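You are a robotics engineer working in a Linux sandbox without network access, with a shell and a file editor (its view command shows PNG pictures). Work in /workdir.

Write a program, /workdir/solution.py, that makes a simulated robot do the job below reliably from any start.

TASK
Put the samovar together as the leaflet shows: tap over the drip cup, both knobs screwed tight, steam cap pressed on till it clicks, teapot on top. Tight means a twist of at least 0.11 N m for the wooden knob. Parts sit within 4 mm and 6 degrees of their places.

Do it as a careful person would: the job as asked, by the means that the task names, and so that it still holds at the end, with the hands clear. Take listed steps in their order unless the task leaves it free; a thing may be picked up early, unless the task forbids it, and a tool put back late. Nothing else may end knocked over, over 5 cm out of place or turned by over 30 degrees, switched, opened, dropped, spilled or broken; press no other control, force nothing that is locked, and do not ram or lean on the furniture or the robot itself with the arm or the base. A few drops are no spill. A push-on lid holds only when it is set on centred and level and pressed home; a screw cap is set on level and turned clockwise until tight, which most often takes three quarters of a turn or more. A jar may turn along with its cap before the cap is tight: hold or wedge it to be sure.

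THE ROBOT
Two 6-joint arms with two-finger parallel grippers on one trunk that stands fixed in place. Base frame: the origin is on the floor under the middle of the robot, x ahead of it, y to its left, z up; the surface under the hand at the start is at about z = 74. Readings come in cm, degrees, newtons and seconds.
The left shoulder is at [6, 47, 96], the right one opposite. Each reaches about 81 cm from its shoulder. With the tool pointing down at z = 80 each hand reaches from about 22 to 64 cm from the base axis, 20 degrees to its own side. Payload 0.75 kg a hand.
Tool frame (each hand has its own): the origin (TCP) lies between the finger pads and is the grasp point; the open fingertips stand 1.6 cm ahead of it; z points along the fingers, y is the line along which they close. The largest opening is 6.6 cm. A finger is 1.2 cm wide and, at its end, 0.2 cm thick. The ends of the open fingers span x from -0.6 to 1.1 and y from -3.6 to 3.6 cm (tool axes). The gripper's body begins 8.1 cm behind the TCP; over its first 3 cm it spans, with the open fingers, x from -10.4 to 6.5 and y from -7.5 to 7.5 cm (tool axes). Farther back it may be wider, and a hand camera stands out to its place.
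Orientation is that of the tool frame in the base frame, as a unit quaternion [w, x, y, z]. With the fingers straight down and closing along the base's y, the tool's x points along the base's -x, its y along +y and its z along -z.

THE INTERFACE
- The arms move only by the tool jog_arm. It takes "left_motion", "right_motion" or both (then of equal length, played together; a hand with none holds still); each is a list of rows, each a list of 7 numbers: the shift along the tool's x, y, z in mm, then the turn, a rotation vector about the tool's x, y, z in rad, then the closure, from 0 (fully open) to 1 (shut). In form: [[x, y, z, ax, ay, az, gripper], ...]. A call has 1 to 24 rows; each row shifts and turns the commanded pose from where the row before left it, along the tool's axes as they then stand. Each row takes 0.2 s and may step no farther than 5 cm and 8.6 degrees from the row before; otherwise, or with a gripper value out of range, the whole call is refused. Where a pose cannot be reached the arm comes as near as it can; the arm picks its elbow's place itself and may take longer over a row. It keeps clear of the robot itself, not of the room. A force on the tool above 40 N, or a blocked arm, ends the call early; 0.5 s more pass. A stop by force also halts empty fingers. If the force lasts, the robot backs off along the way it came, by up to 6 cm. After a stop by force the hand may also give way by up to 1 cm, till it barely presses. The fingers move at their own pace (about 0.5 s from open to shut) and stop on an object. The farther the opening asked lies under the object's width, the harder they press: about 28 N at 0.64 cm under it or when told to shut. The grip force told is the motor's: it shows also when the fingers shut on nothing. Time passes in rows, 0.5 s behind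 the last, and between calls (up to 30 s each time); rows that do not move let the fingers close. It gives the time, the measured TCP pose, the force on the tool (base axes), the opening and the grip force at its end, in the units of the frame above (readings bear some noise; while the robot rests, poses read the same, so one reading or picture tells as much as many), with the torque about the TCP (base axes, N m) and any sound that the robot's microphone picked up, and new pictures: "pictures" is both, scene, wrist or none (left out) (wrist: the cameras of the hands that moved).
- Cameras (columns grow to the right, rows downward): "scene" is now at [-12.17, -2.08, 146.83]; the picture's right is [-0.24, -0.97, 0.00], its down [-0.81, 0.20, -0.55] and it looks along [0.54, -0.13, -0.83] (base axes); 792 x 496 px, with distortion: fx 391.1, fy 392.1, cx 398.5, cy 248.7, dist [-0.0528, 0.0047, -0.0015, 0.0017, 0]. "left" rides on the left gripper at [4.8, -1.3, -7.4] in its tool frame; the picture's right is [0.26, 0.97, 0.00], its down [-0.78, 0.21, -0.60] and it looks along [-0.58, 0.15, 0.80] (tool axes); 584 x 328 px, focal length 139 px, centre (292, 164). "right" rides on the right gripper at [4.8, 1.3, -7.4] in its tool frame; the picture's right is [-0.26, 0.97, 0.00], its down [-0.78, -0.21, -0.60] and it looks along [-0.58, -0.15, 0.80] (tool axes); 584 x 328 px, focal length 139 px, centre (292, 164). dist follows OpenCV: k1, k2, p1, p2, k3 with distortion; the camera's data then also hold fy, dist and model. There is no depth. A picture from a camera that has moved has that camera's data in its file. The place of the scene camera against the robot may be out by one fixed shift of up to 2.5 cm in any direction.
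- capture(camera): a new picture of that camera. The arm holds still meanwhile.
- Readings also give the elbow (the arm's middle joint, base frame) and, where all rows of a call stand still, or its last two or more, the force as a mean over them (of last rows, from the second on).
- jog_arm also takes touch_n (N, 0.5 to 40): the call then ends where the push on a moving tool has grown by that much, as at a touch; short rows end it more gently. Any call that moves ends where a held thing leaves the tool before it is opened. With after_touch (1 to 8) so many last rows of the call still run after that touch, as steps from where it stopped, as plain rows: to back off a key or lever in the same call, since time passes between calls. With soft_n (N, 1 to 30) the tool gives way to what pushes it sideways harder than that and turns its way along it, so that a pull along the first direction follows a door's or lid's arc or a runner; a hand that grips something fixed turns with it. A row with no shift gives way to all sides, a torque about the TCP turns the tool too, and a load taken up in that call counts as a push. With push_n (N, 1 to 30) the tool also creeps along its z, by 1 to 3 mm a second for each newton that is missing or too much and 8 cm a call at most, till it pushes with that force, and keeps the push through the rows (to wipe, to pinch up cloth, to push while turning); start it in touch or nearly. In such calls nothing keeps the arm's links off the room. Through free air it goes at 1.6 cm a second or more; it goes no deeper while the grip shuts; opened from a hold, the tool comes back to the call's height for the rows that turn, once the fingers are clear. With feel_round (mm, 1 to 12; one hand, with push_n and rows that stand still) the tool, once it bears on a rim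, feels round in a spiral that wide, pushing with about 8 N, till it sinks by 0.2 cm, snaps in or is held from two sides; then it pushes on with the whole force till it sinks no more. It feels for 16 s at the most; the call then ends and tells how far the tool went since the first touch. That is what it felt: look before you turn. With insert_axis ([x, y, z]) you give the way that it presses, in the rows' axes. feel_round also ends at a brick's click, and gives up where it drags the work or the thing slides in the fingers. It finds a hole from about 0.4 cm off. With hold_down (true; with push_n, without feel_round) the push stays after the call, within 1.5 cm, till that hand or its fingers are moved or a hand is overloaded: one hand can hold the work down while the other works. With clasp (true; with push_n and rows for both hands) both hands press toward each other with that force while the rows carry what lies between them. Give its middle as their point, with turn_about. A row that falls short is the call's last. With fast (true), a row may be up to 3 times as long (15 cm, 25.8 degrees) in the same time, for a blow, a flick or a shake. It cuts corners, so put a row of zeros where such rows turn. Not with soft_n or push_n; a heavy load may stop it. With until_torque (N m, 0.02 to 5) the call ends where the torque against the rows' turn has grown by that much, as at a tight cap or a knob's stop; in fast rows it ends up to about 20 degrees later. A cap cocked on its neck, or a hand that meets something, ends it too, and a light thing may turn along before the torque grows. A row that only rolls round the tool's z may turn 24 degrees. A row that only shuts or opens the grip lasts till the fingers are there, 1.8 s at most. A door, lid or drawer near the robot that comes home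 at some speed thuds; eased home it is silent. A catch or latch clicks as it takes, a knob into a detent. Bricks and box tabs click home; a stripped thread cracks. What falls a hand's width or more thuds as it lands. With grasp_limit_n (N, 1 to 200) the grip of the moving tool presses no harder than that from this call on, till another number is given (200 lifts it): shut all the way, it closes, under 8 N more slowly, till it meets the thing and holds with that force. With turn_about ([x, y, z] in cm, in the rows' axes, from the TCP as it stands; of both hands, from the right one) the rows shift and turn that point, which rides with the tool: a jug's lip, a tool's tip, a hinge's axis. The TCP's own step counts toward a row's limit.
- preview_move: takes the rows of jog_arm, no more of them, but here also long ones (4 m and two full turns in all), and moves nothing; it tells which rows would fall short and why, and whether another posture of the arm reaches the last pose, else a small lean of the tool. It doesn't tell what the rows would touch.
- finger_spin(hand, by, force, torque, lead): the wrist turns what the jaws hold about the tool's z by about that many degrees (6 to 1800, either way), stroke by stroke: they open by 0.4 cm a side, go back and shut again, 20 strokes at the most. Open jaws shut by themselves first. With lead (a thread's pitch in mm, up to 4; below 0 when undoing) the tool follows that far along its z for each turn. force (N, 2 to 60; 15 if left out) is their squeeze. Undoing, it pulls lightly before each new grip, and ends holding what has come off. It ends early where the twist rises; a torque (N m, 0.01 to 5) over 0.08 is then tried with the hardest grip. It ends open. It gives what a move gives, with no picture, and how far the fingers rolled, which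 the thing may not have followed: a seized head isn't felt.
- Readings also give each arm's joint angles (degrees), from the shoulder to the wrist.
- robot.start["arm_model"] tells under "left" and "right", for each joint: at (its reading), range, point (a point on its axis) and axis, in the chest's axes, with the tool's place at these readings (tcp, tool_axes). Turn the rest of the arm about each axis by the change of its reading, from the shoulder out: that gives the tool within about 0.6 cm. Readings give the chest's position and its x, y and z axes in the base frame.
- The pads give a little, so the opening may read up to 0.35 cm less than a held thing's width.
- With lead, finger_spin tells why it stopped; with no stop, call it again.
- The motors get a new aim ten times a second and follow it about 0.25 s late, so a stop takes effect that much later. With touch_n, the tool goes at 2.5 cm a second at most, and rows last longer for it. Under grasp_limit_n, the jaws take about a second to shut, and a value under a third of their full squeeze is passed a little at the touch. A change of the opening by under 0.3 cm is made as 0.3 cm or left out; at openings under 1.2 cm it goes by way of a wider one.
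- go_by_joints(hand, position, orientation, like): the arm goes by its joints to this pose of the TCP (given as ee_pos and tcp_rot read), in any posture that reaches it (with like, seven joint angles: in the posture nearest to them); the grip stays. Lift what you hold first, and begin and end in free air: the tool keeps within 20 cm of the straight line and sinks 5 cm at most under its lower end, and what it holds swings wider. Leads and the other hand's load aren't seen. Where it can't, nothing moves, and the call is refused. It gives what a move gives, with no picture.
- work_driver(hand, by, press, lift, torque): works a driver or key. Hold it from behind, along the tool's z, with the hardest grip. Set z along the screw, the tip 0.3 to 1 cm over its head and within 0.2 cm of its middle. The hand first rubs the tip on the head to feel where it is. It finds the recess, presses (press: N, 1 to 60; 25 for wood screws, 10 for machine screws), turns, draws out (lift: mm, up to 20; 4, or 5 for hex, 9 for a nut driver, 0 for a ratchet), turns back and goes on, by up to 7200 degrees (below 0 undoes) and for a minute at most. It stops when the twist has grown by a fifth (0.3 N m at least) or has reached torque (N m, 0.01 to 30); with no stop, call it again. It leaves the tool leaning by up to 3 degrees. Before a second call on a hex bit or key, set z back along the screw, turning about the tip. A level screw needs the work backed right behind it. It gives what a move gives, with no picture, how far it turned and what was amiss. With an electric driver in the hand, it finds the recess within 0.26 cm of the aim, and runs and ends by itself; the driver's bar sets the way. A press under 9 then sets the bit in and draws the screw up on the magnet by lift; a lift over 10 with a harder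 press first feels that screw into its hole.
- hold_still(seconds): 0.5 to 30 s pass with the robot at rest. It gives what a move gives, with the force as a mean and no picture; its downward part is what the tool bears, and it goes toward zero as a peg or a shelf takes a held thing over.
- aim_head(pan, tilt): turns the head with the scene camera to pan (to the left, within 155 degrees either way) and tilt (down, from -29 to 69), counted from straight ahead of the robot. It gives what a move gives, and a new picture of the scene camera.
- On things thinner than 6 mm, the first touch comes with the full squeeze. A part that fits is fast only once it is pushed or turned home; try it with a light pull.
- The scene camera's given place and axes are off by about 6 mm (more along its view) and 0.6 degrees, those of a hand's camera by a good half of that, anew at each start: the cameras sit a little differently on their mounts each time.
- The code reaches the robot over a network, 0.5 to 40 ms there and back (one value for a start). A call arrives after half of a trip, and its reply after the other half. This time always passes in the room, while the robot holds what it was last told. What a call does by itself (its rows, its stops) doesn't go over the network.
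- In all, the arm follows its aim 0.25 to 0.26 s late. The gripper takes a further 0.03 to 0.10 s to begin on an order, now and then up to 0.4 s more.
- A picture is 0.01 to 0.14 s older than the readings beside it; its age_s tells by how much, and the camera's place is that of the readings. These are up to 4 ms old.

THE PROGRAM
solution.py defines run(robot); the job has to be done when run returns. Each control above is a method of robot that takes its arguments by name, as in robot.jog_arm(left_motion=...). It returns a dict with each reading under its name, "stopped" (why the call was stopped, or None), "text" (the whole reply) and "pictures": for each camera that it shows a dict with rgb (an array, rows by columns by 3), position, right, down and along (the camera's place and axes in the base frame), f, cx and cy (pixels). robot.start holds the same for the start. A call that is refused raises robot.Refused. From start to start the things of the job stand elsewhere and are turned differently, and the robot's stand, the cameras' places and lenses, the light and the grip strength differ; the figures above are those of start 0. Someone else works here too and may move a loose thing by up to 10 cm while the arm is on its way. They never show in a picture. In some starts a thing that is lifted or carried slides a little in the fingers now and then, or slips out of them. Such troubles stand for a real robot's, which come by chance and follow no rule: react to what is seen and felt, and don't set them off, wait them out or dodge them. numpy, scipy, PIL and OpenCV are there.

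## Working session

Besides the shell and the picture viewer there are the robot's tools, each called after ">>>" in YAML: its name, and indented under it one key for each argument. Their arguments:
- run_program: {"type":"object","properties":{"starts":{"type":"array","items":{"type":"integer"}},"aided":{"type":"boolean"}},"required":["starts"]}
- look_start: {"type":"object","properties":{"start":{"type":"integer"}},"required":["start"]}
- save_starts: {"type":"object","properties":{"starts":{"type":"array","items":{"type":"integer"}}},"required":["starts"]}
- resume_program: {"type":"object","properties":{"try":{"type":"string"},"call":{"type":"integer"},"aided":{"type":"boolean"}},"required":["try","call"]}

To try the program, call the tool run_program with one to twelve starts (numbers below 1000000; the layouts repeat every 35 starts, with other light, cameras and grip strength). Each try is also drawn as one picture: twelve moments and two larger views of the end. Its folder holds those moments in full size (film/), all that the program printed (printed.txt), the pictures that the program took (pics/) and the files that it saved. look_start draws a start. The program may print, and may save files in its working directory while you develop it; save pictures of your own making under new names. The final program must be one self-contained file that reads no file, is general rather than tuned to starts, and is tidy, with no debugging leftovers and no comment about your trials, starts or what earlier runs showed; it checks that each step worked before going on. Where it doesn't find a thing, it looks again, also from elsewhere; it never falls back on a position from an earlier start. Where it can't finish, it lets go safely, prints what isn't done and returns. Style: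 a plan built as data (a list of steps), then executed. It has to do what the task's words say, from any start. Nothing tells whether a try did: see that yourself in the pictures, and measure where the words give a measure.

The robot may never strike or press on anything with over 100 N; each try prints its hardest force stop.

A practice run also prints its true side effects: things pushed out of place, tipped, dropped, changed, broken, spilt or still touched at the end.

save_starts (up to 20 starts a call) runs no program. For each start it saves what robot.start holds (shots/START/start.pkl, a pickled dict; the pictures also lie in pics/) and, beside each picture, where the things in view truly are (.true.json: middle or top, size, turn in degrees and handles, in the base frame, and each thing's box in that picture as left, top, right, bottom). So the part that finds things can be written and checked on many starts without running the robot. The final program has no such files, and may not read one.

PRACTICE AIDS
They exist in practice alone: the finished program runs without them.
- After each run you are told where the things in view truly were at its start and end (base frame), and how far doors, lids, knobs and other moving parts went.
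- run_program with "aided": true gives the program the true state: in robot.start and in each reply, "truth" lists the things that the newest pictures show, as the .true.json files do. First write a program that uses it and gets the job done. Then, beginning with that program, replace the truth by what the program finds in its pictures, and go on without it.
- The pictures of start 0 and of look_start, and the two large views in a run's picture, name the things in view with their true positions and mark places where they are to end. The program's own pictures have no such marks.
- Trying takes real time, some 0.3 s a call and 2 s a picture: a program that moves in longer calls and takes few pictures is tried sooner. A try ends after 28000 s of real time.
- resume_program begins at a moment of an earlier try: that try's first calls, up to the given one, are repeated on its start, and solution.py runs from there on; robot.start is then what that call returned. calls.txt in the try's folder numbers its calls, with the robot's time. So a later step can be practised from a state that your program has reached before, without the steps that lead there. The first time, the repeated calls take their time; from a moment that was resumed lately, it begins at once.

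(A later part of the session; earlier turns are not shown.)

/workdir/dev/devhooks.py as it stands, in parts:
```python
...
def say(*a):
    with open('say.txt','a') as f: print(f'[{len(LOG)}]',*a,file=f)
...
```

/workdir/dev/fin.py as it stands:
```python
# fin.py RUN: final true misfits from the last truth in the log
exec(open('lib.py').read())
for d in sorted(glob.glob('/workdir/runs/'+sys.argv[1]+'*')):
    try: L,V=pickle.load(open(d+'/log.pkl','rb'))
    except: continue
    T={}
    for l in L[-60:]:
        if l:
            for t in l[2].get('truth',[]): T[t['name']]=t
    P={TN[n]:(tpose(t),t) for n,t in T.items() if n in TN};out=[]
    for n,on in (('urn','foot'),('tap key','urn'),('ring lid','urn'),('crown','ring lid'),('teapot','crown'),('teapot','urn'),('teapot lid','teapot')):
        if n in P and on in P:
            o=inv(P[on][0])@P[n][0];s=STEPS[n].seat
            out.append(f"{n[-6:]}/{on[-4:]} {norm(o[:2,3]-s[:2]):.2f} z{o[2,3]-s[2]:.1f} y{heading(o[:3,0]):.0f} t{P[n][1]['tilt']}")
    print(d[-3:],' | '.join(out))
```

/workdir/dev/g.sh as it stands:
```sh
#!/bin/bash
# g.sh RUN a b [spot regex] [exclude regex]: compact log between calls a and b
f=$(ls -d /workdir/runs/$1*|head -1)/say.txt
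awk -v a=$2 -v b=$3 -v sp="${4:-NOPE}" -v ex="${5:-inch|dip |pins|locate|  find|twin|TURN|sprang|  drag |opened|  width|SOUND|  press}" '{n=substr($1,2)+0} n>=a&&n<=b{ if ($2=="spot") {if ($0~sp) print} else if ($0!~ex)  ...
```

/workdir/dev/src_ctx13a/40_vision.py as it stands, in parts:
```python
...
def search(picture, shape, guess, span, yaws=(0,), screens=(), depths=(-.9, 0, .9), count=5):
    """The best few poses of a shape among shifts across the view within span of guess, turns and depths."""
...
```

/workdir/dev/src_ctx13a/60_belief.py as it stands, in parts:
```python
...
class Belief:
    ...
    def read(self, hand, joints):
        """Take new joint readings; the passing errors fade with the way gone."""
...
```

```bash
cd /workdir/dev; python3 fin.py 038 | cut -c1-200; grep -n "STEP\|TROUBLE" ../runs/038_start195/say.txt | head -8
```

```text
171 urn/foot 0.12 z0.0 y0 t0 | ap key/urn 0.04 z-0.0 y0 t0 | ng lid/urn 0.11 z-0.0 y-1 t0 | crown/ lid 0.10 z-0.0 y-116 t0 | teapot/rown 0.20 z0.0 y117 t0 | teapot/urn 0.24 z15.8 y0 t0 | ot lid/apot 0
176 urn/foot 0.17 z-0.0 y0 t0 | ap key/urn 0.07 z0.0 y178 t0 | ng lid/urn 0.11 z0.0 y0 t0 | crown/ lid 0.10 z-0.0 y-35 t0 | teapot/rown 0.28 z0.0 y35 t0 | teapot/urn 0.26 z15.8 y0 t0 | ot lid/apot 0.1
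182 urn/foot 0.07 z-0.0 y-2 t0 | ap key/urn 0.03 z0.0 y1 t0 | ng lid/urn 0.27 z0.0 y0 t0 | crown/ lid 0.10 z-0.0 y-77 t0 | teapot/rown 0.10 z0.0 y78 t0 | teapot/urn 0.23 z15.8 y1 t0 | ot lid/apot 0.20
183 urn/foot 0.13 z0.0 y-1 t0 | ap key/urn 0.05 z-0.0 y2 t0 | ng lid/urn 0.11 z-0.0 y-0 t0 | crown/ lid 0.22 z-0.0 y-98 t0 | teapot/rown 0.10 z0.0 y98 t0 | teapot/urn 0.24 z15.8 y-0 t0 | ot lid/apot 0
184 urn/foot 0.07 z-0.0 y-1 t0 | ap key/urn 0.07 z0.0 y0 t0 | ng lid/urn 0.07 z0.0 y0 t0 | crown/ lid 0.10 z-0.0 y-7 t0 | teapot/rown 0.20 z0.0 y7 t0 | teapot/urn 0.29 z15.8 y0 t0 | ot lid/apot 0.10 z
185 urn/foot 0.06 z0.0 y-0 t0 | ap key/urn 0.03 z-0.0 y-0 t0 | ng lid/urn 0.18 z-0.0 y-3 t0 | crown/ lid 0.10 z-0.0 y-168 t0 | teapot/rown 0.23 z0.0 y173 t0 | teapot/urn 0.17 z15.8 y2 t0 | ot lid/apot
186 urn/foot 0.11 z-0.0 y-0 t0 | ap key/urn 0.16 z0.0 y180 t0 | ng lid/urn 0.11 z0.0 y-0 t0 | crown/ lid 0.14 z-0.0 y56 t0 | teapot/rown 0.23 z0.0 y-58 t0 | teapot/urn 0.31 z15.8 y-2 t0 | ot lid/apot 
194 urn/foot 0.09 z-0.0 y3 t0 | ap key/urn 0.04 z0.0 y180 t0 | ng lid/urn 0.10 z0.0 y-2 t0 | crown/ lid 0.10 z-0.0 y-94 t0 | teapot/rown 0.23 z0.0 y95 t0 | teapot/urn 0.09 z15.8 y-1 t0 | ot lid/apot 0
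195 urn/foot 0.11 z-0.0 y1 t0 | ap key/urn 0.10 z0.0 y-0 t0 | ng lid/urn 31.62 z-17.8 y13 t0 | crown/ lid 27.03 z-3.4 y-175 t0 | teapot/rown 14.25 z-3.2 y13 t0 | teapot/urn 44.96 z-8.6 y-149 t0 | ot l
196 urn/foot 0.12 z-0.0 y-2 t0 | ap key/urn 0.09 z0.0 y180 t0 | ng lid/urn 0.20 z0.0 y-2 t0 | crown/ lid 0.10 z-0.0 y123 t0 | teapot/rown 0.18 z0.0 y-120 t0 | teapot/urn 0.10 z15.8 y1 t0 | ot lid/apot
197 urn/foot 0.03 z0.0 y-1 t0 | ap key/urn 0.10 z-0.0 y180 t0 | ng lid/urn 0.21 z-0.0 y-2 t0 | crown/ lid 0.10 z-0.0 y58 t0 | teapot/rown 0.32 z0.0 y-55 t0 | teapot/urn 0.23 z15.8 y1 t0 | ot lid/apot 
198 urn/foot 0.03 z0.0 y-1 t0 | ap key/urn 0.10 z-0.0 y-179 t0 | ng lid/urn 0.12 z-0.0 y1 t0 | crown/ lid 0.20 z-0.0 y102 t0 | teapot/rown 0.30 z0.0 y-103 t0 | teapot/urn 0.25 z15.8 y0 t0 | ot lid/apo
3:[3] STEP foot t 4.7
268:[158] STEP ash pan t 317.6
323:[197] STEP grate t 379.1
388:[241] STEP urn t 431.0
535:[360] STEP tap key t 608.9
591:[395] TROUBLE the tap key is not where it was left
592:[397] STEP tap key t 666.7
725:[446] TROUBLE the tap key does not show where it was
```

```bash
cd /workdir/dev; ./g.sh 038_start195 360 450 "tap key|urn" | cut -c1-170; python3 views.py 038_start195 392:"tap key" 395:"tap key" 2>&1 | tail -3; cat views.py
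```

```text
[360] turn urn True 0.8
[360] spot urn ok d85 sh0.72 n363/363 sur1.4 [0.2 -0.02 -0.28] [-0.2 0. 0.8] tf [-0.6 0.23 0.25] yaw 0 tilt 0
[360] turn teapot True -0.2
[360] turn ring lid True -0.5
[360] misfit urn [-0. 0.08 0.03 0.23 -0.14 1.04] T c [35.4, 3.3, 88.3] tilt 0 yaw -106.0 be [0.43 -0.22 0.01]
[360] STEP tap key t 608.9
[360] LEG tap key left cost 1.7 True [55. 44. 74.] -> [28. 5. 84.] yaw 74 lean 0 tilt 0
[364] spot tap key ok d20 sh0.65 n79/79 sur1.0 [-0.06 -0.14 0.1] [0.3 0.2 0.4] tf [-0.55 0.4 -0.15] yaw -179 tilt 0
[366] spot tap key ok d17 sh0.55 n88/88 sur0.5 [0.04 0.04 0.08] [0.3 0.2 -0.3] tf [-0.61 0.28 -0.14] yaw -179 tilt 0
[369] pick tap key left miss [0.04 -0.02 0.06 0. -0.01 -0.] [-3.06 39.52 82.92 -0.61 59.6 127.3] T c [54.4, 44.3, 77.1] tilt 0 yaw -131.0 be [0.58 -0.32 0.06]
[374] spot tap key ok d14 sh0.52 n46/48 sur0.7 [-0.16 -0.07 0.03] [-0.4 1.6 -0.] tf [-0.52 0.33 -0.03] yaw 180 tilt 1
[374] in hand [-0.09 0. -0.07 -0.02 -0.32 0.02] T c [54.5, 44.3, 80.0] tilt 1 yaw -132.0 be [0.57 -0.33 0.03]
[374] safe way True
[376] turn urn True -0.2
[376] spot urn ok d26 sh0.49 n229/234 sur0.7 [-0.08 -0.25 0.03] [-0.5 0.1 -0.2] tf [-0.35 0.46 -0.02] yaw 0 tilt 0
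[376] spot tap key BAD d14 sh0.35 n32/44 sur5.9 [-0.29 -0.44 0.03] [-2.5 1.4 0.] tf [-0.14 0.67 -0.07] yaw -180 tilt 0
[376] spot tap key BAD d14 sh0.36 n34/44 sur3.1 [-0.27 -0.56 -0.21] [-5.7 2.5 -0.1] tf [-0.16 0.78 0.17] yaw -180 tilt 0
[378] turn urn False 0.3
[378] spot urn ok d25 sh0.48 n168/173 sur0.4 [0.06 -0.03 -0.] [-0. 0. 0.4] tf [-0.5 0.27 0.01] yaw 0 tilt 0
[378] spot tap key BAD d14 sh0.19 n37/44 sur3.0 [-0.21 -0.24 -0.01] [-0.5 0.7 -0.1] tf [-0.25 0.43 0.04] yaw -179 tilt 0
[378] spot tap key BAD d14 sh0.34 n61/44 sur2.6 [0.28 0.97 -0.71] [2. -0.8 0.2] tf [-0.75 -0.78 0.75] yaw -180 tilt 0
[380] settled [0.06 -0.15 2.77 -0.68 -0.28 0.01] T c [27.3, 5.6, 89.4] tilt 1 yaw -106.0 be [0.53 -0.28 0.02]
[385] poke [0. 0.] [0.02 0.05 1.7 0.25 0.29 0.02] T c [27.3, 5.7, 88.3] tilt 0 yaw -106.0 be [0.49 -0.18 0.05]
[385] sunk 0.65
[388] down [-0.02 0.08 0.23 0.12 0.12 0.44]
[392] turn urn True -0.5
[392] spot urn ok d27 sh0.52 n165/165 sur0.6 [-0. -0.11 -0.04] [-0.3 0. -0.4] tf [-0.47 0.37 0.04] yaw 1 tilt 0
[392] spot tap key BAD d19 sh0.32 n64/65 sur0.1 [0.01 -0.06 0.01] [-0.1 -0.4 -0.3] tf [-0.59 0.26 0.03] yaw -180 tilt 0
[392] spot tap key BAD d19 sh0.42 n72/65 sur0.8 [-0.16 0.22 0.25] [-1. 0.8 8.3] tf [-0.42 -0.02 -0.21] yaw 172 tilt 0
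[392] UNCONFIRMED tap key
[395] turn urn True 0.1
[395] spot urn ok d85 sh0.79 n297/296 sur2.0 [0.09 0.07 -0.22] [-0. -0. 0.] tf [-0.58 0.22 0.21] yaw 1 tilt 0
[395] turn teapot True -0.2
[395] turn ring lid True -0.5
[395] spot tap key BAD d75 sh0.35 n68/68 sur1.7 [-0.19 0.15 -0.05] [-1. -0.7 -0.1] tf [-0.39 0.05 0.09] yaw -180 tilt 0
[395] spot tap key BAD d75 sh0.38 n68/68 sur0.2 [-0.24 0.04 -0.1] [-2.7 -0.3 3.] tf [-0.33 0.16 0.14] yaw 177 tilt 0
[395] TROUBLE the tap key is not where it was left
[397] STEP tap key t 666.7
[398] turn urn True 0.2
[398] spot urn ok d85 sh0.68 n363/363 sur1.7 [0.08 0.06 -0.2] [0. 0. 0.1] tf [-0.56 0.22 0.19] yaw 0 tilt 0
[398] turn teapot True -0.2
[398] turn ring lid True -0.5
[401] turn urn True 0.7
[401] spot urn ok d39 sh0.65 n133/133 sur2.0 [-0.08 0.01 -0.1] [0.8 0.5 0.3] tf [-0.4 0.25 0.1] yaw 0 tilt 0
[404] turn urn False -0.0
[404] spot urn ok d41 sh0.73 n65/65 sur0.3 [-0.08 0.06 0.] [0.2 0.3 -0.] tf [-0.39 0.19 -0.01] yaw 0 tilt 0
[408] turn urn True 0.7
[408] spot urn ok d41 sh0.61 n205/204 sur1.9 [-0.14 0.16 -0.16] [-0.3 0.6 -0.2] tf [-0.32 0.09 0.15] yaw 1 tilt 0
[408] turn teapot True 0.4
[408] turn ring lid True -0.4
[411] turn teapot True 0.5
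[411] turn ring lid True 0.8
[415] turn urn True 0.0
[415] spot urn ok d30 sh0.47 n148/147 sur0.6 [0.02 0.04 -0.17] [-0.1 -0.2 -0.] tf [-0.44 0.21 0.13] yaw 1 tilt 0
[419] turn urn False -0.1
[419] spot urn ok d40 sh0.74 n46/47 sur0.2 [-0.08 -0.08 0.1] [-0.1 -0.1 -0.1] tf [-0.36 0.32 -0.12] yaw 1 tilt 0
[419] turn ring lid False 0.0
[423] turn urn True -0.5
[423] spot urn ok d34 sh0.48 n203/202 sur0.7 [-0.12 -0.12 -0.08] [-0.3 0. -0.3] tf [-0.32 0.37 0.04] yaw 1 tilt 0
[426] turn urn True -0.6
[426] spot urn ok d34 sh0.54 n205/205 sur1.2 [0.18 0.07 -0.02] [0.2 -0.5 -0.4] tf [-0.62 0.19 -0.02] yaw 1 tilt 0
[426] turn teapot True 1.1
[430] turn urn True -0.2
[430] spot urn ok d31 sh0.92 n24/24 sur0.0 [0.02 0.04 0.05] [0. -0. -0.1] tf [-0.47 0.2 -0.08] yaw 1 tilt 0
[430] turn ring lid True -0.5
[434] turn urn False 0.1
[434] spot urn ok d43 sh0.68 n53/55 sur0.5 [-0.2 -0.07 -0.08] [-0.3 0. 0.1] tf [-0.24 0.3 0.04] yaw 1 tilt 0
[434] turn ring lid True -0.6
[438] turn urn False 0.0
[438] spot urn ok d36 sh0.62 n83/81 sur1.0 [-0.07 0.14 -0.15] [0.3 -0. 0.] tf [-0.37 0.1 0.11] yaw 1 tilt 0
[438] turn ring lid True -0.5
[438] turn teapot False 0.1
[441] turn urn True 0.0
[441] spot urn ok d33 sh0.57 n187/185 sur1.2 [0.15 0.11 -0.09] [0.2 -0.4 -0.] tf [-0.58 0.12 0.04] yaw 1 tilt 0
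[441] turn ring lid False -0.0
[441] turn teapot False -0.1
[441] spot tap key ok d37 sh0.64 n51/53 sur0.0 [-0.02 -0.04 -0.01] [0. 0.1 0.2] tf [-3.34 -4.82 9.56] yaw 174 tilt 0
[441] LEG tap key left cost 8.4 True [31. 11. 74.] -> [28. 6. 84.] yaw 73 lean 0 tilt 54
[446] turn urn False 0.5
[446] spot urn BAD d20 sh0.26 n95/95 sur0.5 [0.18 -0. 0.05] [-0.1 -0.2 0.4] tf [-0.62 0.23 -0.09] yaw 0 tilt 0
[446] spot tap key BAD d20 sh0.18 n75/75 sur4.5 [0.09 -0.11 0.02] [0. 0.2 -15.3] tf [-3.43 -4.71 9.53] yaw -171 tilt 0
[446] spot tap key BAD d20 sh0.26 n70/75 sur1.3 [0.58 1.26 0.01] [0. -0.1 16.5] tf [-3.92 -6.07 9.54] yaw 157 tilt 0
[446] spot tap key BAD d20 sh0.18 n75/75 sur4.5 [0.09 -0.11 0.02] [0. 0.2 -15.3] tf [-3.43 -4.71 9.53] yaw -171 tilt 0
[446] TROUBLE the tap key does not show where it was
# views.py RUN call[:name] ... : raw picture (call) or overlay (call:name)
exec(open('lib.py').read())
L,V=load(sys.argv[1]);ims=[]
for a in sys.argv[2:]:
    i,_,n=a.partition(':');i=int(i)
    vs=[v for v in V if v[0]==i and (not n or v[1].startswith(n) or v[1].endswith(n))]
    r=L[i-1][2];h=vs[0][2].split()[0] if vs else list(r['pictures'])[0]
    if not n:
        im=r['pictures'][h]['rgb'];im=np.clip(255*(im/255.)**.75,0,255).astype(np.uint8);ims+=[cv2.resize(im[:300,0:300],(300,300)),im[:300,284:584]] if h!='scene' else [im[100:400,100:400],im[100:400,400:700]];continue
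    _,name,camera,cp,pose,others,good,share=vs[-1];p=Picture(r['pictures'][h],cp)
    if h!='scene':
        M=mounts(V,0);mask(p,cp@inv(M[h]),r[h+'_width'])
    im=overlay(p,PARTS[name].shape,pose,300,[(PARTS[n].shape,g) for n,g in others]);cv2.putText(im,f'{i} {name} {share:.2f}',(2,12),0,.45,(255,255,255));ims.append(im)
montage(ims,4)
```

```bash
cd /workdir/dev; cat > cf.py <<'E'
import glob,re,sys,collections
S=collections.defaultdict(list)
for d in sorted(glob.glob('/workdir/runs/'+sys.argv[1]+'_start*')):
    try: L=open(d+'/say.txt').read().split('\n')
    except: continue
    name=None;wait=False
    for l in L:
        m=re.search(r'LEG (.*?) (left|right) cost \S+ (\w+)',l)
        if m: name=m[1] if m[3]=='True' else None;wait=False
        if 'SLIDE' in l or 'STEP' in l: name=None
        if name and '  down ' in l: wait=True
        if wait and name:
            m=re.search(r'spot '+name+r' +\w+ +d\d+ sh(\S+)',l)
            if m: S[name].append(float(m[1]));wait=False
            elif 'placed' in l: S[name].append(-1);wait=False
for n,v in S.items(): print(n,' '.join(f'{x*100:.0f}' for x in sorted(v)))
E
python3 cf.py "03[4-9]"
```

```text
ash pan -100 -100 -100 -100 -100 -100 -100 -100 -100 -100 -100 -100 -100 -100 -100 -100 -100 -100 -100 -100 -100 -100 -100 -100 -100 -100 -100 -100 -100 -100 -100 -100 -100 -100 -100 -100 -100 -100 -100 -100 -100 -100 -100 -100 -100
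grate -100 -100 -100 -100 -100 -100 -100 -100 -100 -100 -100 -100 -100 -100 -100 -100 -100 -100 -100 -100 -100 -100 -100 -100 -100 -100 -100 -100 -100 -100 -100 -100 -100 -100 -100 -100 -100 -100 -100 -100 -100 -100 -100 -100 -100
urn 56 58 59 60 60 60 61 61 62 62 62 63 63 63 63 64 64 64 64 65 66 66 66 66 67 67 67 67 67 67 68 68 68 68 68 69 69 70 70 70 71 72 74 80
tap key 29 32 34 37 38 39 39 40 41 42 43 43 43 43 43 44 44 44 46 46 47 47 48 48 48 49 49 49 51 51 51 51 51 53 53 57 59 59 59
ring lid 73 75 75 77 79 80 80 80 81 81 84 84 84 84 85 86 86 86 86 86 87 87 87 88 88 88 88 89 89 89 89 90 90 90 90 91 91
first knob 43 46 49 50 53 53 55 55 56 56 56 57 58 59 60 60 60 60 61 62 63 63 63 63 66 66 66 67 70 71 71 73 82
second knob 45 45 47 57 59 61 61 62 63 65 65 65 66 67 67 68 68 69 71 71 71 71 72 73 73 74 75 75 76 77 77 79 81 81
steam cap 12 14 15 16 17 18 18 20 21 23 24 24 25 25 25 25 25 28 29 35 38 39 41 42 42 43 46 48 48 48 49 50 56 61 62 66 67
crown 37 42 43 44 45 48 48 50 50 54 54 58 58 58 59 59 61 65 68 68 69 71 72 73 75 76 78 82 83 84 86 87
teapot 51 57 57 58 58 59 59 59 59 60 61 63 64 64 65 66 67 67 68 68 68 69 70 71 71 72 73 74 74 74 74 75 76 76 76 77 77 79 81
teapot lid 27 39 43 43 43 44 46 47 50 63 63 64 64 64 64 65 65 66 66 66 67 67 68 68 69 70 71 72 78
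```

View /workdir/v.png

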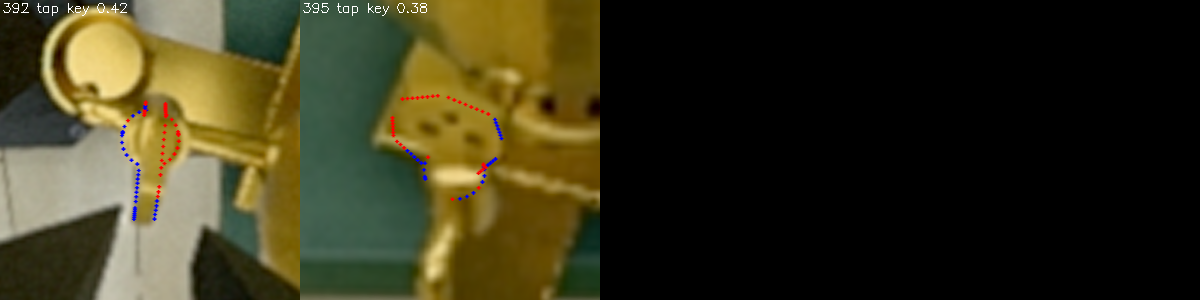

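```bash
cd /workdir/dev; sed -n 1,75p src/50_parts.py; sed -n 96,107p src/50_parts.py; sed -n 116,130p src/50_parts.py; cat src/30_marks.py
```

```text
# ---------------------------------------------------------------- parts
# A part's origin is the middle of its underside. The tap, the drip cup and the steam nipple lie toward -y.

STUDS = [(6.2, 0), (-6.2, 0)]
NIPPLE = (0, -5.8)
SOCKET = (0, -12.25)


class Shape:
    """What a part looks like (marks, opaque drums) and what room it takes (solid drums, with a bore)."""

    def __init__(self, height, edges, solid, opaque=(), outlines=lambda eye: [], screen=None):
        self.height = height
        self.edges = edges
        self.outlines = outlines
        self.opaque = opaque
        self.solid = np.array([(*drum, -9)[:6] for drum in solid], float)
        self.screen = screen or [(x, y, radius + .1, low, high) for x, y, radius, low, high, _ in self.solid]
        self.radius = (np.hypot(*self.solid[:, :2].T) + self.solid[:, 2]).max()

    def marks(self, eye):
        return np.vstack(self.edges + self.outlines(eye))


def plate_edges():
    sides = [turn(Z, angle)[:3, :3] for angle in (0, 90, 180, 270)]
    return ([line(side @ [-6, 6, 1.68], side @ [6, 6, 1.68], side @ Y, WARM) for side in sides[:2] + sides[3:]]
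            + [line([s * 2.4, -6, 1.68], [s * 6, -6, 1.68], -Y, WARM) for s in (1, -1)]
            + [line([s * 2.04, -7, 1.32], [s * 2.04, -12.5, 1.32], s * X, WARM) for s in (1, -1)])


def urn_outline(eye):
    handles = [rod([s * 11.63, -2.2, 10.47], [s * 11.63, 2.2, 10.47], .87, WARM, eye) for s in (1, -1)]
    pipes = [rod([0, y0, z0], [0, y1, z1], .5, WARM, eye) for y0, z0, y1, z1 in ((-8.6, 5, -10.8, 5), (-15.1, 4, -15.2, 2.4))]
    return handles + pipes + [outline([(1.08, 3.7), (1.14, 6.3)], WARM, eye, shift(SOCKET, 0), ends=False)]


def key_outline(eye):
    bow = [(.8, 3.05), (1.6, 4.33), (1.46, 5.64), (0, 6.3)]
    rows = [outline([(.45, 0), (.6, 2.4), (.9, 2.45), (.9, 2.75)], WARM, eye)]
    for side, face, ((x0, z0), (x1, z1)) in itertools.product((1, -1), (Y, -Y), zip(bow, bow[1:])):
        start, end = np.array([side * x0, 0, z0]) + .27 * face, np.array([side * x1, 0, z1]) + .27 * face
        rim = unit(np.array([side * (z1 - z0), 0, x0 - x1]))
        if (eye - start) @ rim * ((eye - start) @ face) < 0:
            rows.append(line(start, end, rim + face, WARM, pitch=.25))
    return rows


def knob_outline(eye):
    rows = outline([(1., 0), (1., 1.15), (1.22, 1.6), (1.23, 3.02), (.66, 3.55)], BROWN, eye)
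    rows[rows[:, 2] < .1, 12] = WARM
    return [rows]


def stud_outlines(eye, knobs):
    return [KNOB.marks(eye - (*at, 1)) + np.r_[at, 1, [0] * 10] if at in knobs
            else outline([(.29, 1.), (.29, 1.75)], COOL, eye, shift(at, 0)) for at in STUDS]


def lid_pins(knobs=(), rings=()):
    """What shows the lid's turn, with or without its rings: the nipple, and the studs or the knobs that sit on them."""
    opaque = LID.opaque + [(*at, radius, low + 1, high + 1) for at in knobs for _, _, radius, low, high in KNOB.opaque]
    return Shape(LID.height, [*rings, LID.edges[-1]], LID.solid, opaque, lambda eye: stud_outlines(eye, knobs))


def teapot_outline(eye):
    body = [(2.8, .3), (3.6, 1.2), (4.27, 2.4), (4.6, 3.8), (4.46, 5), (3.83, 6.1), (3.48, 6.8)]
    spout = [(5, 3.78, .68), (5.96, 4.5, .55), (6.31, 6.18, .45), (7.3, 7.45, .45)]
    handle = [(-4.6, 5.95, .43), (-5.69, 6.52, .43), (-7.06, 5.68, .43), (-6.93, 4.3, .43)]
    rows = np.vstack([rod([x0, 0, z0], [x1, 0, z1], radius, BRIGHT, eye)
                      for bends in (spout, handle) for (x0, z0, radius), (x1, z1, _) in zip(bends, bends[1:])])
    behind = hidden(rows[:, :3], eye, [(0, 0, 2.75, 5, 7.9), (0, 0, 3.8, 2, 6.1)])
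    return [outline(body, BRIGHT, eye, ends=False), rows[~behind]]


KEY = Shape(
    6.3, [], [(0, 0, .6, 0, 2.4), (0, 0, .9, 2.4, 2.8)] + [(x, 0, .35, 3 + abs(x), 6.3 - abs(x) / 2) for x in np.arange(-1.25, 1.3, .5)],
    opaque=[(0, 0, .8, 2.5, 2.7)] + [(x, 0, .22, 2.8 + 1.2 * abs(x), 6.1 - abs(x) / 2) for x in np.arange(-1.2, 1.3, .3)],
    outlines=key_outline, screen=[(0, 0, .9, 0, 3), (0, 0, 1.6, 3, 6.3)])
LID = Shape(
    3.4, [ring(8.1, .9, WARM), ring(7.56, 1, LINE), ring(3.97, 1, LINE), ring(2.55, 3.4, DARK), ring(.27, 1.84, DARK, at=NIPPLE)],
    [(0, 0, 8.1, 0, 1, 2.55), (0, 0, 2.95, 1, 3.4, 2.55), (*NIPPLE, .5, 1, 1.9)] + [(*at, .3, 1, 1.7) for at in STUDS],
    opaque=[(0, 0, 2.45, 1, 3.3), (0, 0, 2.9, 1.1, 2.9)], outlines=lambda eye: stud_outlines(eye, ()))
LID_RINGS = Shape(3.4, LID.edges[:-1], LID.solid, LID.opaque)
KNOB = Shape(
    3.6, [ring(1.01, .13, GLINT, 1)], [(0, 0, 1.05, 0, 1.3), (0, 0, 1.25, 1.3, 3.6)],
    opaque=[(0, 0, .95, .05, 1.6), (0, 0, 1.18, 1.65, 3.05)], outlines=knob_outline)
TEAPOT = Shape(
    7.9, [ring(2.78, 7.95, BRIGHT, -1), ring(2.34, 7.91, DARK, 1), ring(2.37, 6.8, DARK, -1)],
    [(0, 0, 4.55, 2, 5.4), (0, 0, 3.4, 0, 2), (0, 0, 3.7, 5.4, 6.3), (0, 0, 2.7, 6.3, 7.9, 2.24), (5.3, 0, 1, 2.5, 4.5),
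     (6.8, 0, 1.1, 4, 7.8), (-4.8, 0, .9, 2.4, 6.9), (-6.5, 0, 1, 2.8, 6.9)],
    opaque=[(0, 0, 1.9, 1, 6), (0, 0, 4.2, 2.6, 5.2)], outlines=teapot_outline)
TEAPOT_LID = Shape(
    3.3, [ring(2.8, .7, BRIGHT, -1), ring(2.8, .6, BRIGHT, 1), ring(2.59, .87, LINE, 1)],
    [(0, 0, 2.1, 0, .6), (0, 0, 2.8, .6, 1), (0, 0, 1.8, 1, 1.5), (0, 0, .78, 1.5, 3.3)], opaque=[(0, 0, .8, 1.5, 3.3)])
BLOCK = Shape(
    2.2, [line(side @ [-a, b, 2.2], side @ [a, b, 2.2], side @ Y, WARM, -side @ Y)
          for side, a, b in [(turn(Z, angle)[:3, :3], *((3, 2), (2, 3))[angle // 90 % 2]) for angle in (0, 90, 180, 270)]],
    [(x, 0, 2.5, 0, 2.2) for x in (-1.3, 1.3)])
LEAFLET = Shape(
    27., [np.zeros((0, 13))], [(x, y, radius, bottom, top) for y, radius, bottom, top in ((0, 10.5, 0, 9), (1, 7.5, 9, 18), (2, 4.5, 18, 27))
                               for x in np.linspace(radius - 22, 22 - radius, 7)] + [(x, -7, 3.5, 0, 9) for x in (-19, 19)])
# ---------------------------------------------------------------- marks
# A mark is a run of points on a part's edge. Each row holds a point, the edge's direction, the way
# outward across it, the side from which it shows, and the tint in which the inside exceeds the outside.

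BRIGHT, DARK, WARM, COOL, BROWN, EITHER, LINE, GLINT = range(8)
TINTS = np.array([[.4, .4, .2], [-.2, -.6, -.2], [.9, -.4, -.5], [-.9, .4, .5], [.5, -1, 0],
                  [.4, .4, .2], [.4, .4, .2], [-.3, -.3, -.4]])


def mark(points, along, outward, facing, tint):
    columns = [np.broadcast_to(column, points.shape) for column in (points, along, outward, facing)]
    return np.hstack(columns + [np.full((len(points), 1), tint)])


def ring(radius, z, tint, side=0, at=(0, 0)):
    """A level circle, seen all round (side 0) or only on its near (1) or far (-1) side."""
    angles = np.linspace(0, 2 * np.pi, int(16 + 10 * radius), endpoint=False)
    out = np.c_[np.cos(angles), np.sin(angles), 0 * angles]
    return mark(out * radius + [*at, z], np.cross(Z, out), out, side * out if side else Z, tint)


def line(start, end, outward, tint, facing=(0, 0, 0), pitch=.4):
    start, end = np.array(start, float), np.array(end, float)
    count = int(np.ceil(norm(end - start) / pitch)) + 1
    points = np.linspace(start, end, count + 2)[1:-1]
    return mark(points, unit(end - start), np.array(outward, float), np.array(facing, float), tint)


def outline(profile, tint, eye, frame=np.eye(4), ends=True):
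    """The outline of a body turned from (radius, z) points, rising, about the z of frame."""
    eye = apply(inv(frame), eye[None])[0]
    rows, faces = [np.zeros((0, 13))], [(0, -1)]
    for (r0, z0), (r1, z1) in zip(profile, profile[1:]):
        flare = (r1 - r0) / (z1 - z0)
        faces.append((1, -flare))
        cosine = (r0 + flare * (eye[2] - z0)) / max(np.hypot(*eye[:2]), 1e-6)
        if abs(cosine) < .97:
            for angle in np.arctan2(eye[1], eye[0]) + np.array([1, -1]) * np.arccos(cosine):
                out = np.array([np.cos(angle), np.sin(angle), 0])
                rows.append(line(out * r0 + Z * z0, out * r1 + Z * z1, out - flare * Z, tint, pitch=.2 + r0 / 12))
    faces.append((0, 1))
    for (radius, z), below, above in list(zip(profile, faces, faces[1:]))[slice(None) if ends else slice(1, -1)]:
        if below[0] * above[1] > below[1] * above[0]:
            edge = ring(radius, z, tint)
            normals = [unit(edge[:, 6:9] * out + Z * up) for out, up in (below, above)]
            shown = [((eye - edge[:, :3]) * normal).sum(1) > 0 for normal in normals]
            edge[:, 6:9], edge[:, 9:12] = normals[0] + normals[1], 0
            rows.append(edge[shown[0] != shown[1]])
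    rows = np.vstack(rows)
    rows[:, :12] = (rows[:, :12].reshape(-1, 3) @ frame[:3, :3].T).reshape(-1, 12)
    rows[:, :3] += frame[:3, 3]
    return rows


def rod(start, end, radius, tint, eye):
    """The two flanks of a round rod."""
    start, end = np.array(start, float), np.array(end, float)
    side = unit(np.cross(end - start, eye - start))
    return np.vstack([line(start + radius * out, end + radius * out, out, tint) for out in (side, -side)])


def hidden(points, eye, drums):
    """Which points lie behind or in upright drums (x, y, radius, bottom, top) as seen from eye."""
    out = np.zeros(len(points), bool)
    ray = eye - points
    rise = np.where(abs(ray[:, 2]) < 1e-6, 1e-6, ray[:, 2])
    flat = np.maximum((ray[:, :2] ** 2).sum(1), 1e-9)
    for x, y, radius, bottom, top in drums:
        cuts = (np.array([[bottom], [top]]) - points[:, 2]) / rise
        first, last = np.maximum(cuts.min(0), 0), np.minimum(cuts.max(0), 1)
        offset = points[:, :2] - (x, y)
        nearest = np.clip(-(offset * ray[:, :2]).sum(1) / flat, first, np.maximum(first, last))
        out |= (first < last) & (norm(offset + nearest[:, None] * ray[:, :2], axis=1) < radius)
    return out
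```

```bash
cd /workdir/dev; cat so.py; python3 so.py 035 | cut -c1-200; python3 so.py 038 | cut -c1-200; cat src/60_belief.py | sed -n 1,137p
```

```text
exec(open('lib.py').read())
for d in sorted(glob.glob('/workdir/runs/'+sys.argv[1]+'_*')):
    try: L,V=pickle.load(open(d+'/log.pkl','rb'))
    except: continue
    for i,l in enumerate(L):
        if l and l[2]['stopped'] and 'left the tool' in l[2]['stopped']:
            h='left' if 'left hand' in l[2]['stopped'] else 'right'
            k=max(j for j in range(i) if L[j] and L[j][2].get(h+'_grasp_force',0)<1)
            p0=np.array(L[k+1][2][h+'_ee_pos']);t=min((t for t in L[k+1][2]['truth'] if t['name'] in TN),key=lambda t:norm(np.array(t['centre'])-p0+[0,0,3*('urn' in t['name'])]))
            e=[[u['centre'],u['tilt']] for u in L[min(i+3,len(L)-1)][2]['truth'] if u['name']==t['name']]
            print(d[-12:],i+1,t['name'],'since grasp %.1fs'%(l[2]['time']-L[k+1][2]['time']),'moved',np.array(l[2][h+'_ee_pos'])-p0,'before',np.array(L[i-1][2][h+'_ee_pos'])-p0,l[2].get('heard'),e)
035_start171 175 wooden knob since grasp 5.9s moved [ 6.55 15.45  8.59] before [-0.06  0.05  2.85] None [[[37.5, 31.1, 75.8], 0], [[44.2, 12.6, 75.2], 92]]
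035_start171 309 ash pan since grasp 2.7s moved [ 0.17 -0.09  3.23] before [0. 0. 0.] None [[[35.4, 24.2, 75.0], 0]]
035_start172 33 samovar urn since grasp 7.7s moved [-3.52  2.22  3.64] before [ 0.22 -0.09  3.28] None [[[53.6, 31.2, 82.9], 0]]
035_start172 338 samovar urn since grasp 8.3s moved [  2.45 -11.33   4.37] before [ 0.14 -0.13  3.03] None [[[57.8, 20.0, 82.9], 0]]
035_start180 248 iron grate since grasp 2.6s moved [-0.09 -0.05  3.16] before [ 0.   -0.01  0.  ] None [[[37.2, -23.9, 75.4], 0]]
035_start180 839 samovar crown since grasp 5.3s moved [-0.31 15.08  5.67] before [-0.22 -0.01  2.74] None [[[55.3, -30.2, 76.2], 0]]
035_start187 32 samovar urn since grasp 7.5s moved [-4.02  1.73  3.47] before [-0.1   0.05  2.8 ] None [[[57.6, 30.8, 82.9], 0]]
035_start187 182 ash pan since grasp 2.4s moved [0.18 0.11 3.12] before [ 0.05  0.07 -0.01] None [[[35.1, -13.1, 75.0], 0]]
038_start184 268 iron grate since grasp 4.6s moved [-0.77  4.42  8.62] before [-0.02  0.02  3.01] None [[[39.4, -12.2, 75.4], 0]]
038_start186 245 iron grate since grasp 2.6s moved [0.1  0.08 2.78] before [0. 0. 0.] None [[[36.2, -17.6, 75.4], 0]]
038_start196 178 iron grate since grasp 2.5s moved [0.14 0.2  3.19] before [0.01 0.   0.  ] None [[[34.5, -8.1, 75.4], 0]]
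038_start196 365 wooden knob since grasp 10.6s moved [ -6.81 -21.3    3.67] before [ -5.34 -18.83   3.01] None [[[37.4, 55.3, 75.8], 0], [[36.2, 44.1, 75.2], 92]]
038_start196 382 wooden knob since grasp 6.0s moved [ 3.54 -2.5   3.54] before [ 0.13 -0.01  2.96] None [[[37.4, 55.3, 75.8], 0], [[35.6, 40.8, 75.2], 92]]
038_start196 566 wooden knob since grasp 9.8s moved [-1.42 -0.88  0.07] before [-1.19 -0.84  0.1 ] None [[[37.4, 55.3, 75.8], 0], [[30.2, 1.1, 94.6], 0]]
038_start197 774 small teapot lid since grasp 2.5s moved [-0.15 -0.03  3.16] before [0. 0. 0.] None [[[27.3, -32.9, 75.6], 0]]
# ---------------------------------------------------------------- belief

# An arm's flaws: lasting and passing joint errors (degrees), give under its own weight and
# under a newton of load, and errors of its mount and links.
FLAWS = np.r_[1, 1, 1, 1.8, 1.8, 2.2, .12, .12, .12, .2, .2, .2, .1, .1, .4, .015, .02, .08, .12, .12, .12, .15, .12, .12]
LASTING, PASSING, GIVE, BUILD = slice(0, 6), slice(6, 12), slice(12, 18), slice(18, 24)


class Belief:
    """A Kalman filter over the arms' flaws and the poses of things, each of which may ride on another."""

    def __init__(self):
        self.doubt = np.zeros((0, 0))
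        self.slots, self.parents, self.offsets, self.joints = {}, {}, {}, {}
        self.flaws = {hand: np.zeros(len(FLAWS)) for hand in HANDS}
        self.loads = dict.fromkeys(HANDS, 0.)
        for hand in HANDS:
            self.reserve(hand, np.diag(FLAWS ** 2))

    def reserve(self, name, doubt):
        if name not in self.slots:
            self.slots[name] = slice(len(self.doubt), len(self.doubt) + len(doubt))
            self.doubt = np.pad(self.doubt, (0, len(doubt)))
        slot = self.slots[name]
        self.doubt[slot] = self.doubt[:, slot] = 0
        self.doubt[slot, slot] = doubt

    def enter(self, name, offset, doubt, parent=None):
        self.reserve(name, doubt)
        self.parents[name], self.offsets[name] = parent, offset

    def swap(self, name, other):
        for table in (self.slots, self.parents, self.offsets):
            table[name], table[other] = table[other], table[name]

    def riders(self, name):
        """All that rides on a thing, and on that in turn."""
        return [rider for child, parent in self.parents.items() if parent == name for rider in [child, *self.riders(child)]]

    def loosen(self, name, doubt):
        """Allow for a move of a thing, whose covariance is given in base axes."""
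        axes = np.kron(np.eye(2), self.pose(self.parents[name])[:3, :3])
        self.doubt[self.slots[name], self.slots[name]] += axes.T @ doubt @ axes

    def read(self, hand, joints):
        """Take new joint readings; the passing errors fade with the way gone."""
        way = abs(joints - self.joints.get(hand, joints))
        kept = np.exp(-(way + way.mean()) / 25)
        rows = np.arange(len(self.doubt))[self.slots[hand]][PASSING]
        self.doubt[rows] *= kept[:, None]
        self.doubt[:, rows] *= kept
        self.doubt[rows, rows] += (1 - kept ** 2) * FLAWS[PASSING] ** 2
        self.flaws[hand][PASSING] *= kept
        self.joints[hand] = joints

    def tool(self, hand, joints):
        """The true pose of the tool at these readings, and its nudge for each flaw."""
        flaws = self.flaws[hand]
        frames = chain(hand, joints + flaws[LASTING] + flaws[PASSING])
        turns, lever = jacobian(frames), frames[-1][:3, 3] - SHOULDERS[hand]
        give = (turns * -turns[2] / [1, .3, .3, 1, .15, 1])[:, [1, 2, 4]]
        give = np.hstack([give, give * self.loads[hand]])
        build = np.zeros((6, 6))
        build[:3] = np.c_[np.eye(3), np.radians(np.cross(X, lever)), frames[1][:3, 2], frames[2][:3, 2]]
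        build[3, 3] = np.radians(1)
        return nudge(frames[-1], give @ flaws[GIVE] + build @ flaws[BUILD]), np.hstack([turns, turns, give, build])

    def readings_for(self, hand, tool):
        """The joint readings at which the tool truly has this pose."""
        errors, wanted = self.flaws[hand][LASTING] + self.flaws[hand][PASSING], tool
        for _ in range(3):
            joints = solve(hand, wanted) - errors
            wanted = nudge(chain(hand, joints + errors)[-1], between(self.tool(hand, joints)[0], tool))
        return joints

    def pose(self, name):
        if name is None:
            return np.eye(4)
        if name in HANDS:
            return self.tool(name, self.joints[name])[0]
        return self.pose(self.parents[name]) @ self.offsets[name]

    def slopes(self, name, origin):
        """How the state's errors move a thing, as a nudge about origin."""
        if name is None:
            return np.zeros((6, len(self.doubt)))
        if name in HANDS:
            out, (pose, own) = self.slopes(None, origin), self.tool(name, self.joints[name])
        else:
            parent = self.pose(self.parents[name])
            out, pose = self.slopes(self.parents[name], origin), parent @ self.offsets[name]
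            own = np.kron(np.eye(2), parent[:3, :3])
        out[:, self.slots[name]] += np.vstack([own[:3] + np.cross(own[3:].T, origin - pose[:3, 3]).T, own[3:]])
        return out

    def relation(self, name, other):
        """The slopes of a thing's pose against another's, and its doubt."""
        origin = self.pose(name)[:3, 3]
        slopes = self.slopes(name, origin) - self.slopes(other, origin)
        return slopes, slopes @ self.doubt @ slopes.T

    def turn_doubt(self, name, other):
        """By how many degrees a thing's heading against another's is in doubt."""
        return np.degrees(np.sqrt(self.relation(name, other)[1][5, 5]))

    def hang(self, name, parent):
        """Let a thing ride on another from now on."""
        frame, change = self.pose(parent), np.eye(len(self.doubt))
        change[self.slots[name]] = np.kron(np.eye(2), frame[:3, :3].T) @ self.relation(name, parent)[0]
        self.doubt = change @ self.doubt @ change.T
        self.offsets[name], self.parents[name] = inv(frame) @ self.pose(name), parent

    def learn(self, name, other, information, pull):
        """Take a measurement of a thing against another, as its information and that times the nudge found."""
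        slopes, doubt = self.relation(name, other)
        gain = self.doubt @ slopes.T @ inv(np.eye(6) + information @ doubt)
        self.doubt = self.doubt - gain @ information @ slopes @ self.doubt
        self.doubt = (self.doubt + self.doubt.T) / 2
        change = gain @ pull
        for hand in HANDS:
            self.flaws[hand] += change[self.slots[hand]]
        for thing, offset in self.offsets.items():
            self.offsets[thing] = nudge(offset, change[self.slots[thing]])

    def gauge(self, name, other, point, way, by, error):
        """Take it as known, within error, that a point of a thing lies farther along a way than believed."""
        slopes = np.r_[way, np.cross(point - self.pose(name)[:3, 3], way)] / error
        self.learn(name, other, np.outer(slopes, slopes), slopes * by / error)

    def align(self, name, other, pose, error):
        """Take it as known, within error (degrees), that a thing is turned about its own axis as in this pose."""
        information = one_way(0, 0, 0, pose[:3, 2] / np.radians(error))
        self.learn(name, other, information, information @ between(self.pose(name), pose))

    def pin(self, name, other, pose, doubt):
        """Take it as known, within doubt, that a thing has this pose while the other is where it is believed."""
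        self.learn(name, other, inv(doubt), inv(doubt) @ between(self.pose(name), pose))
```

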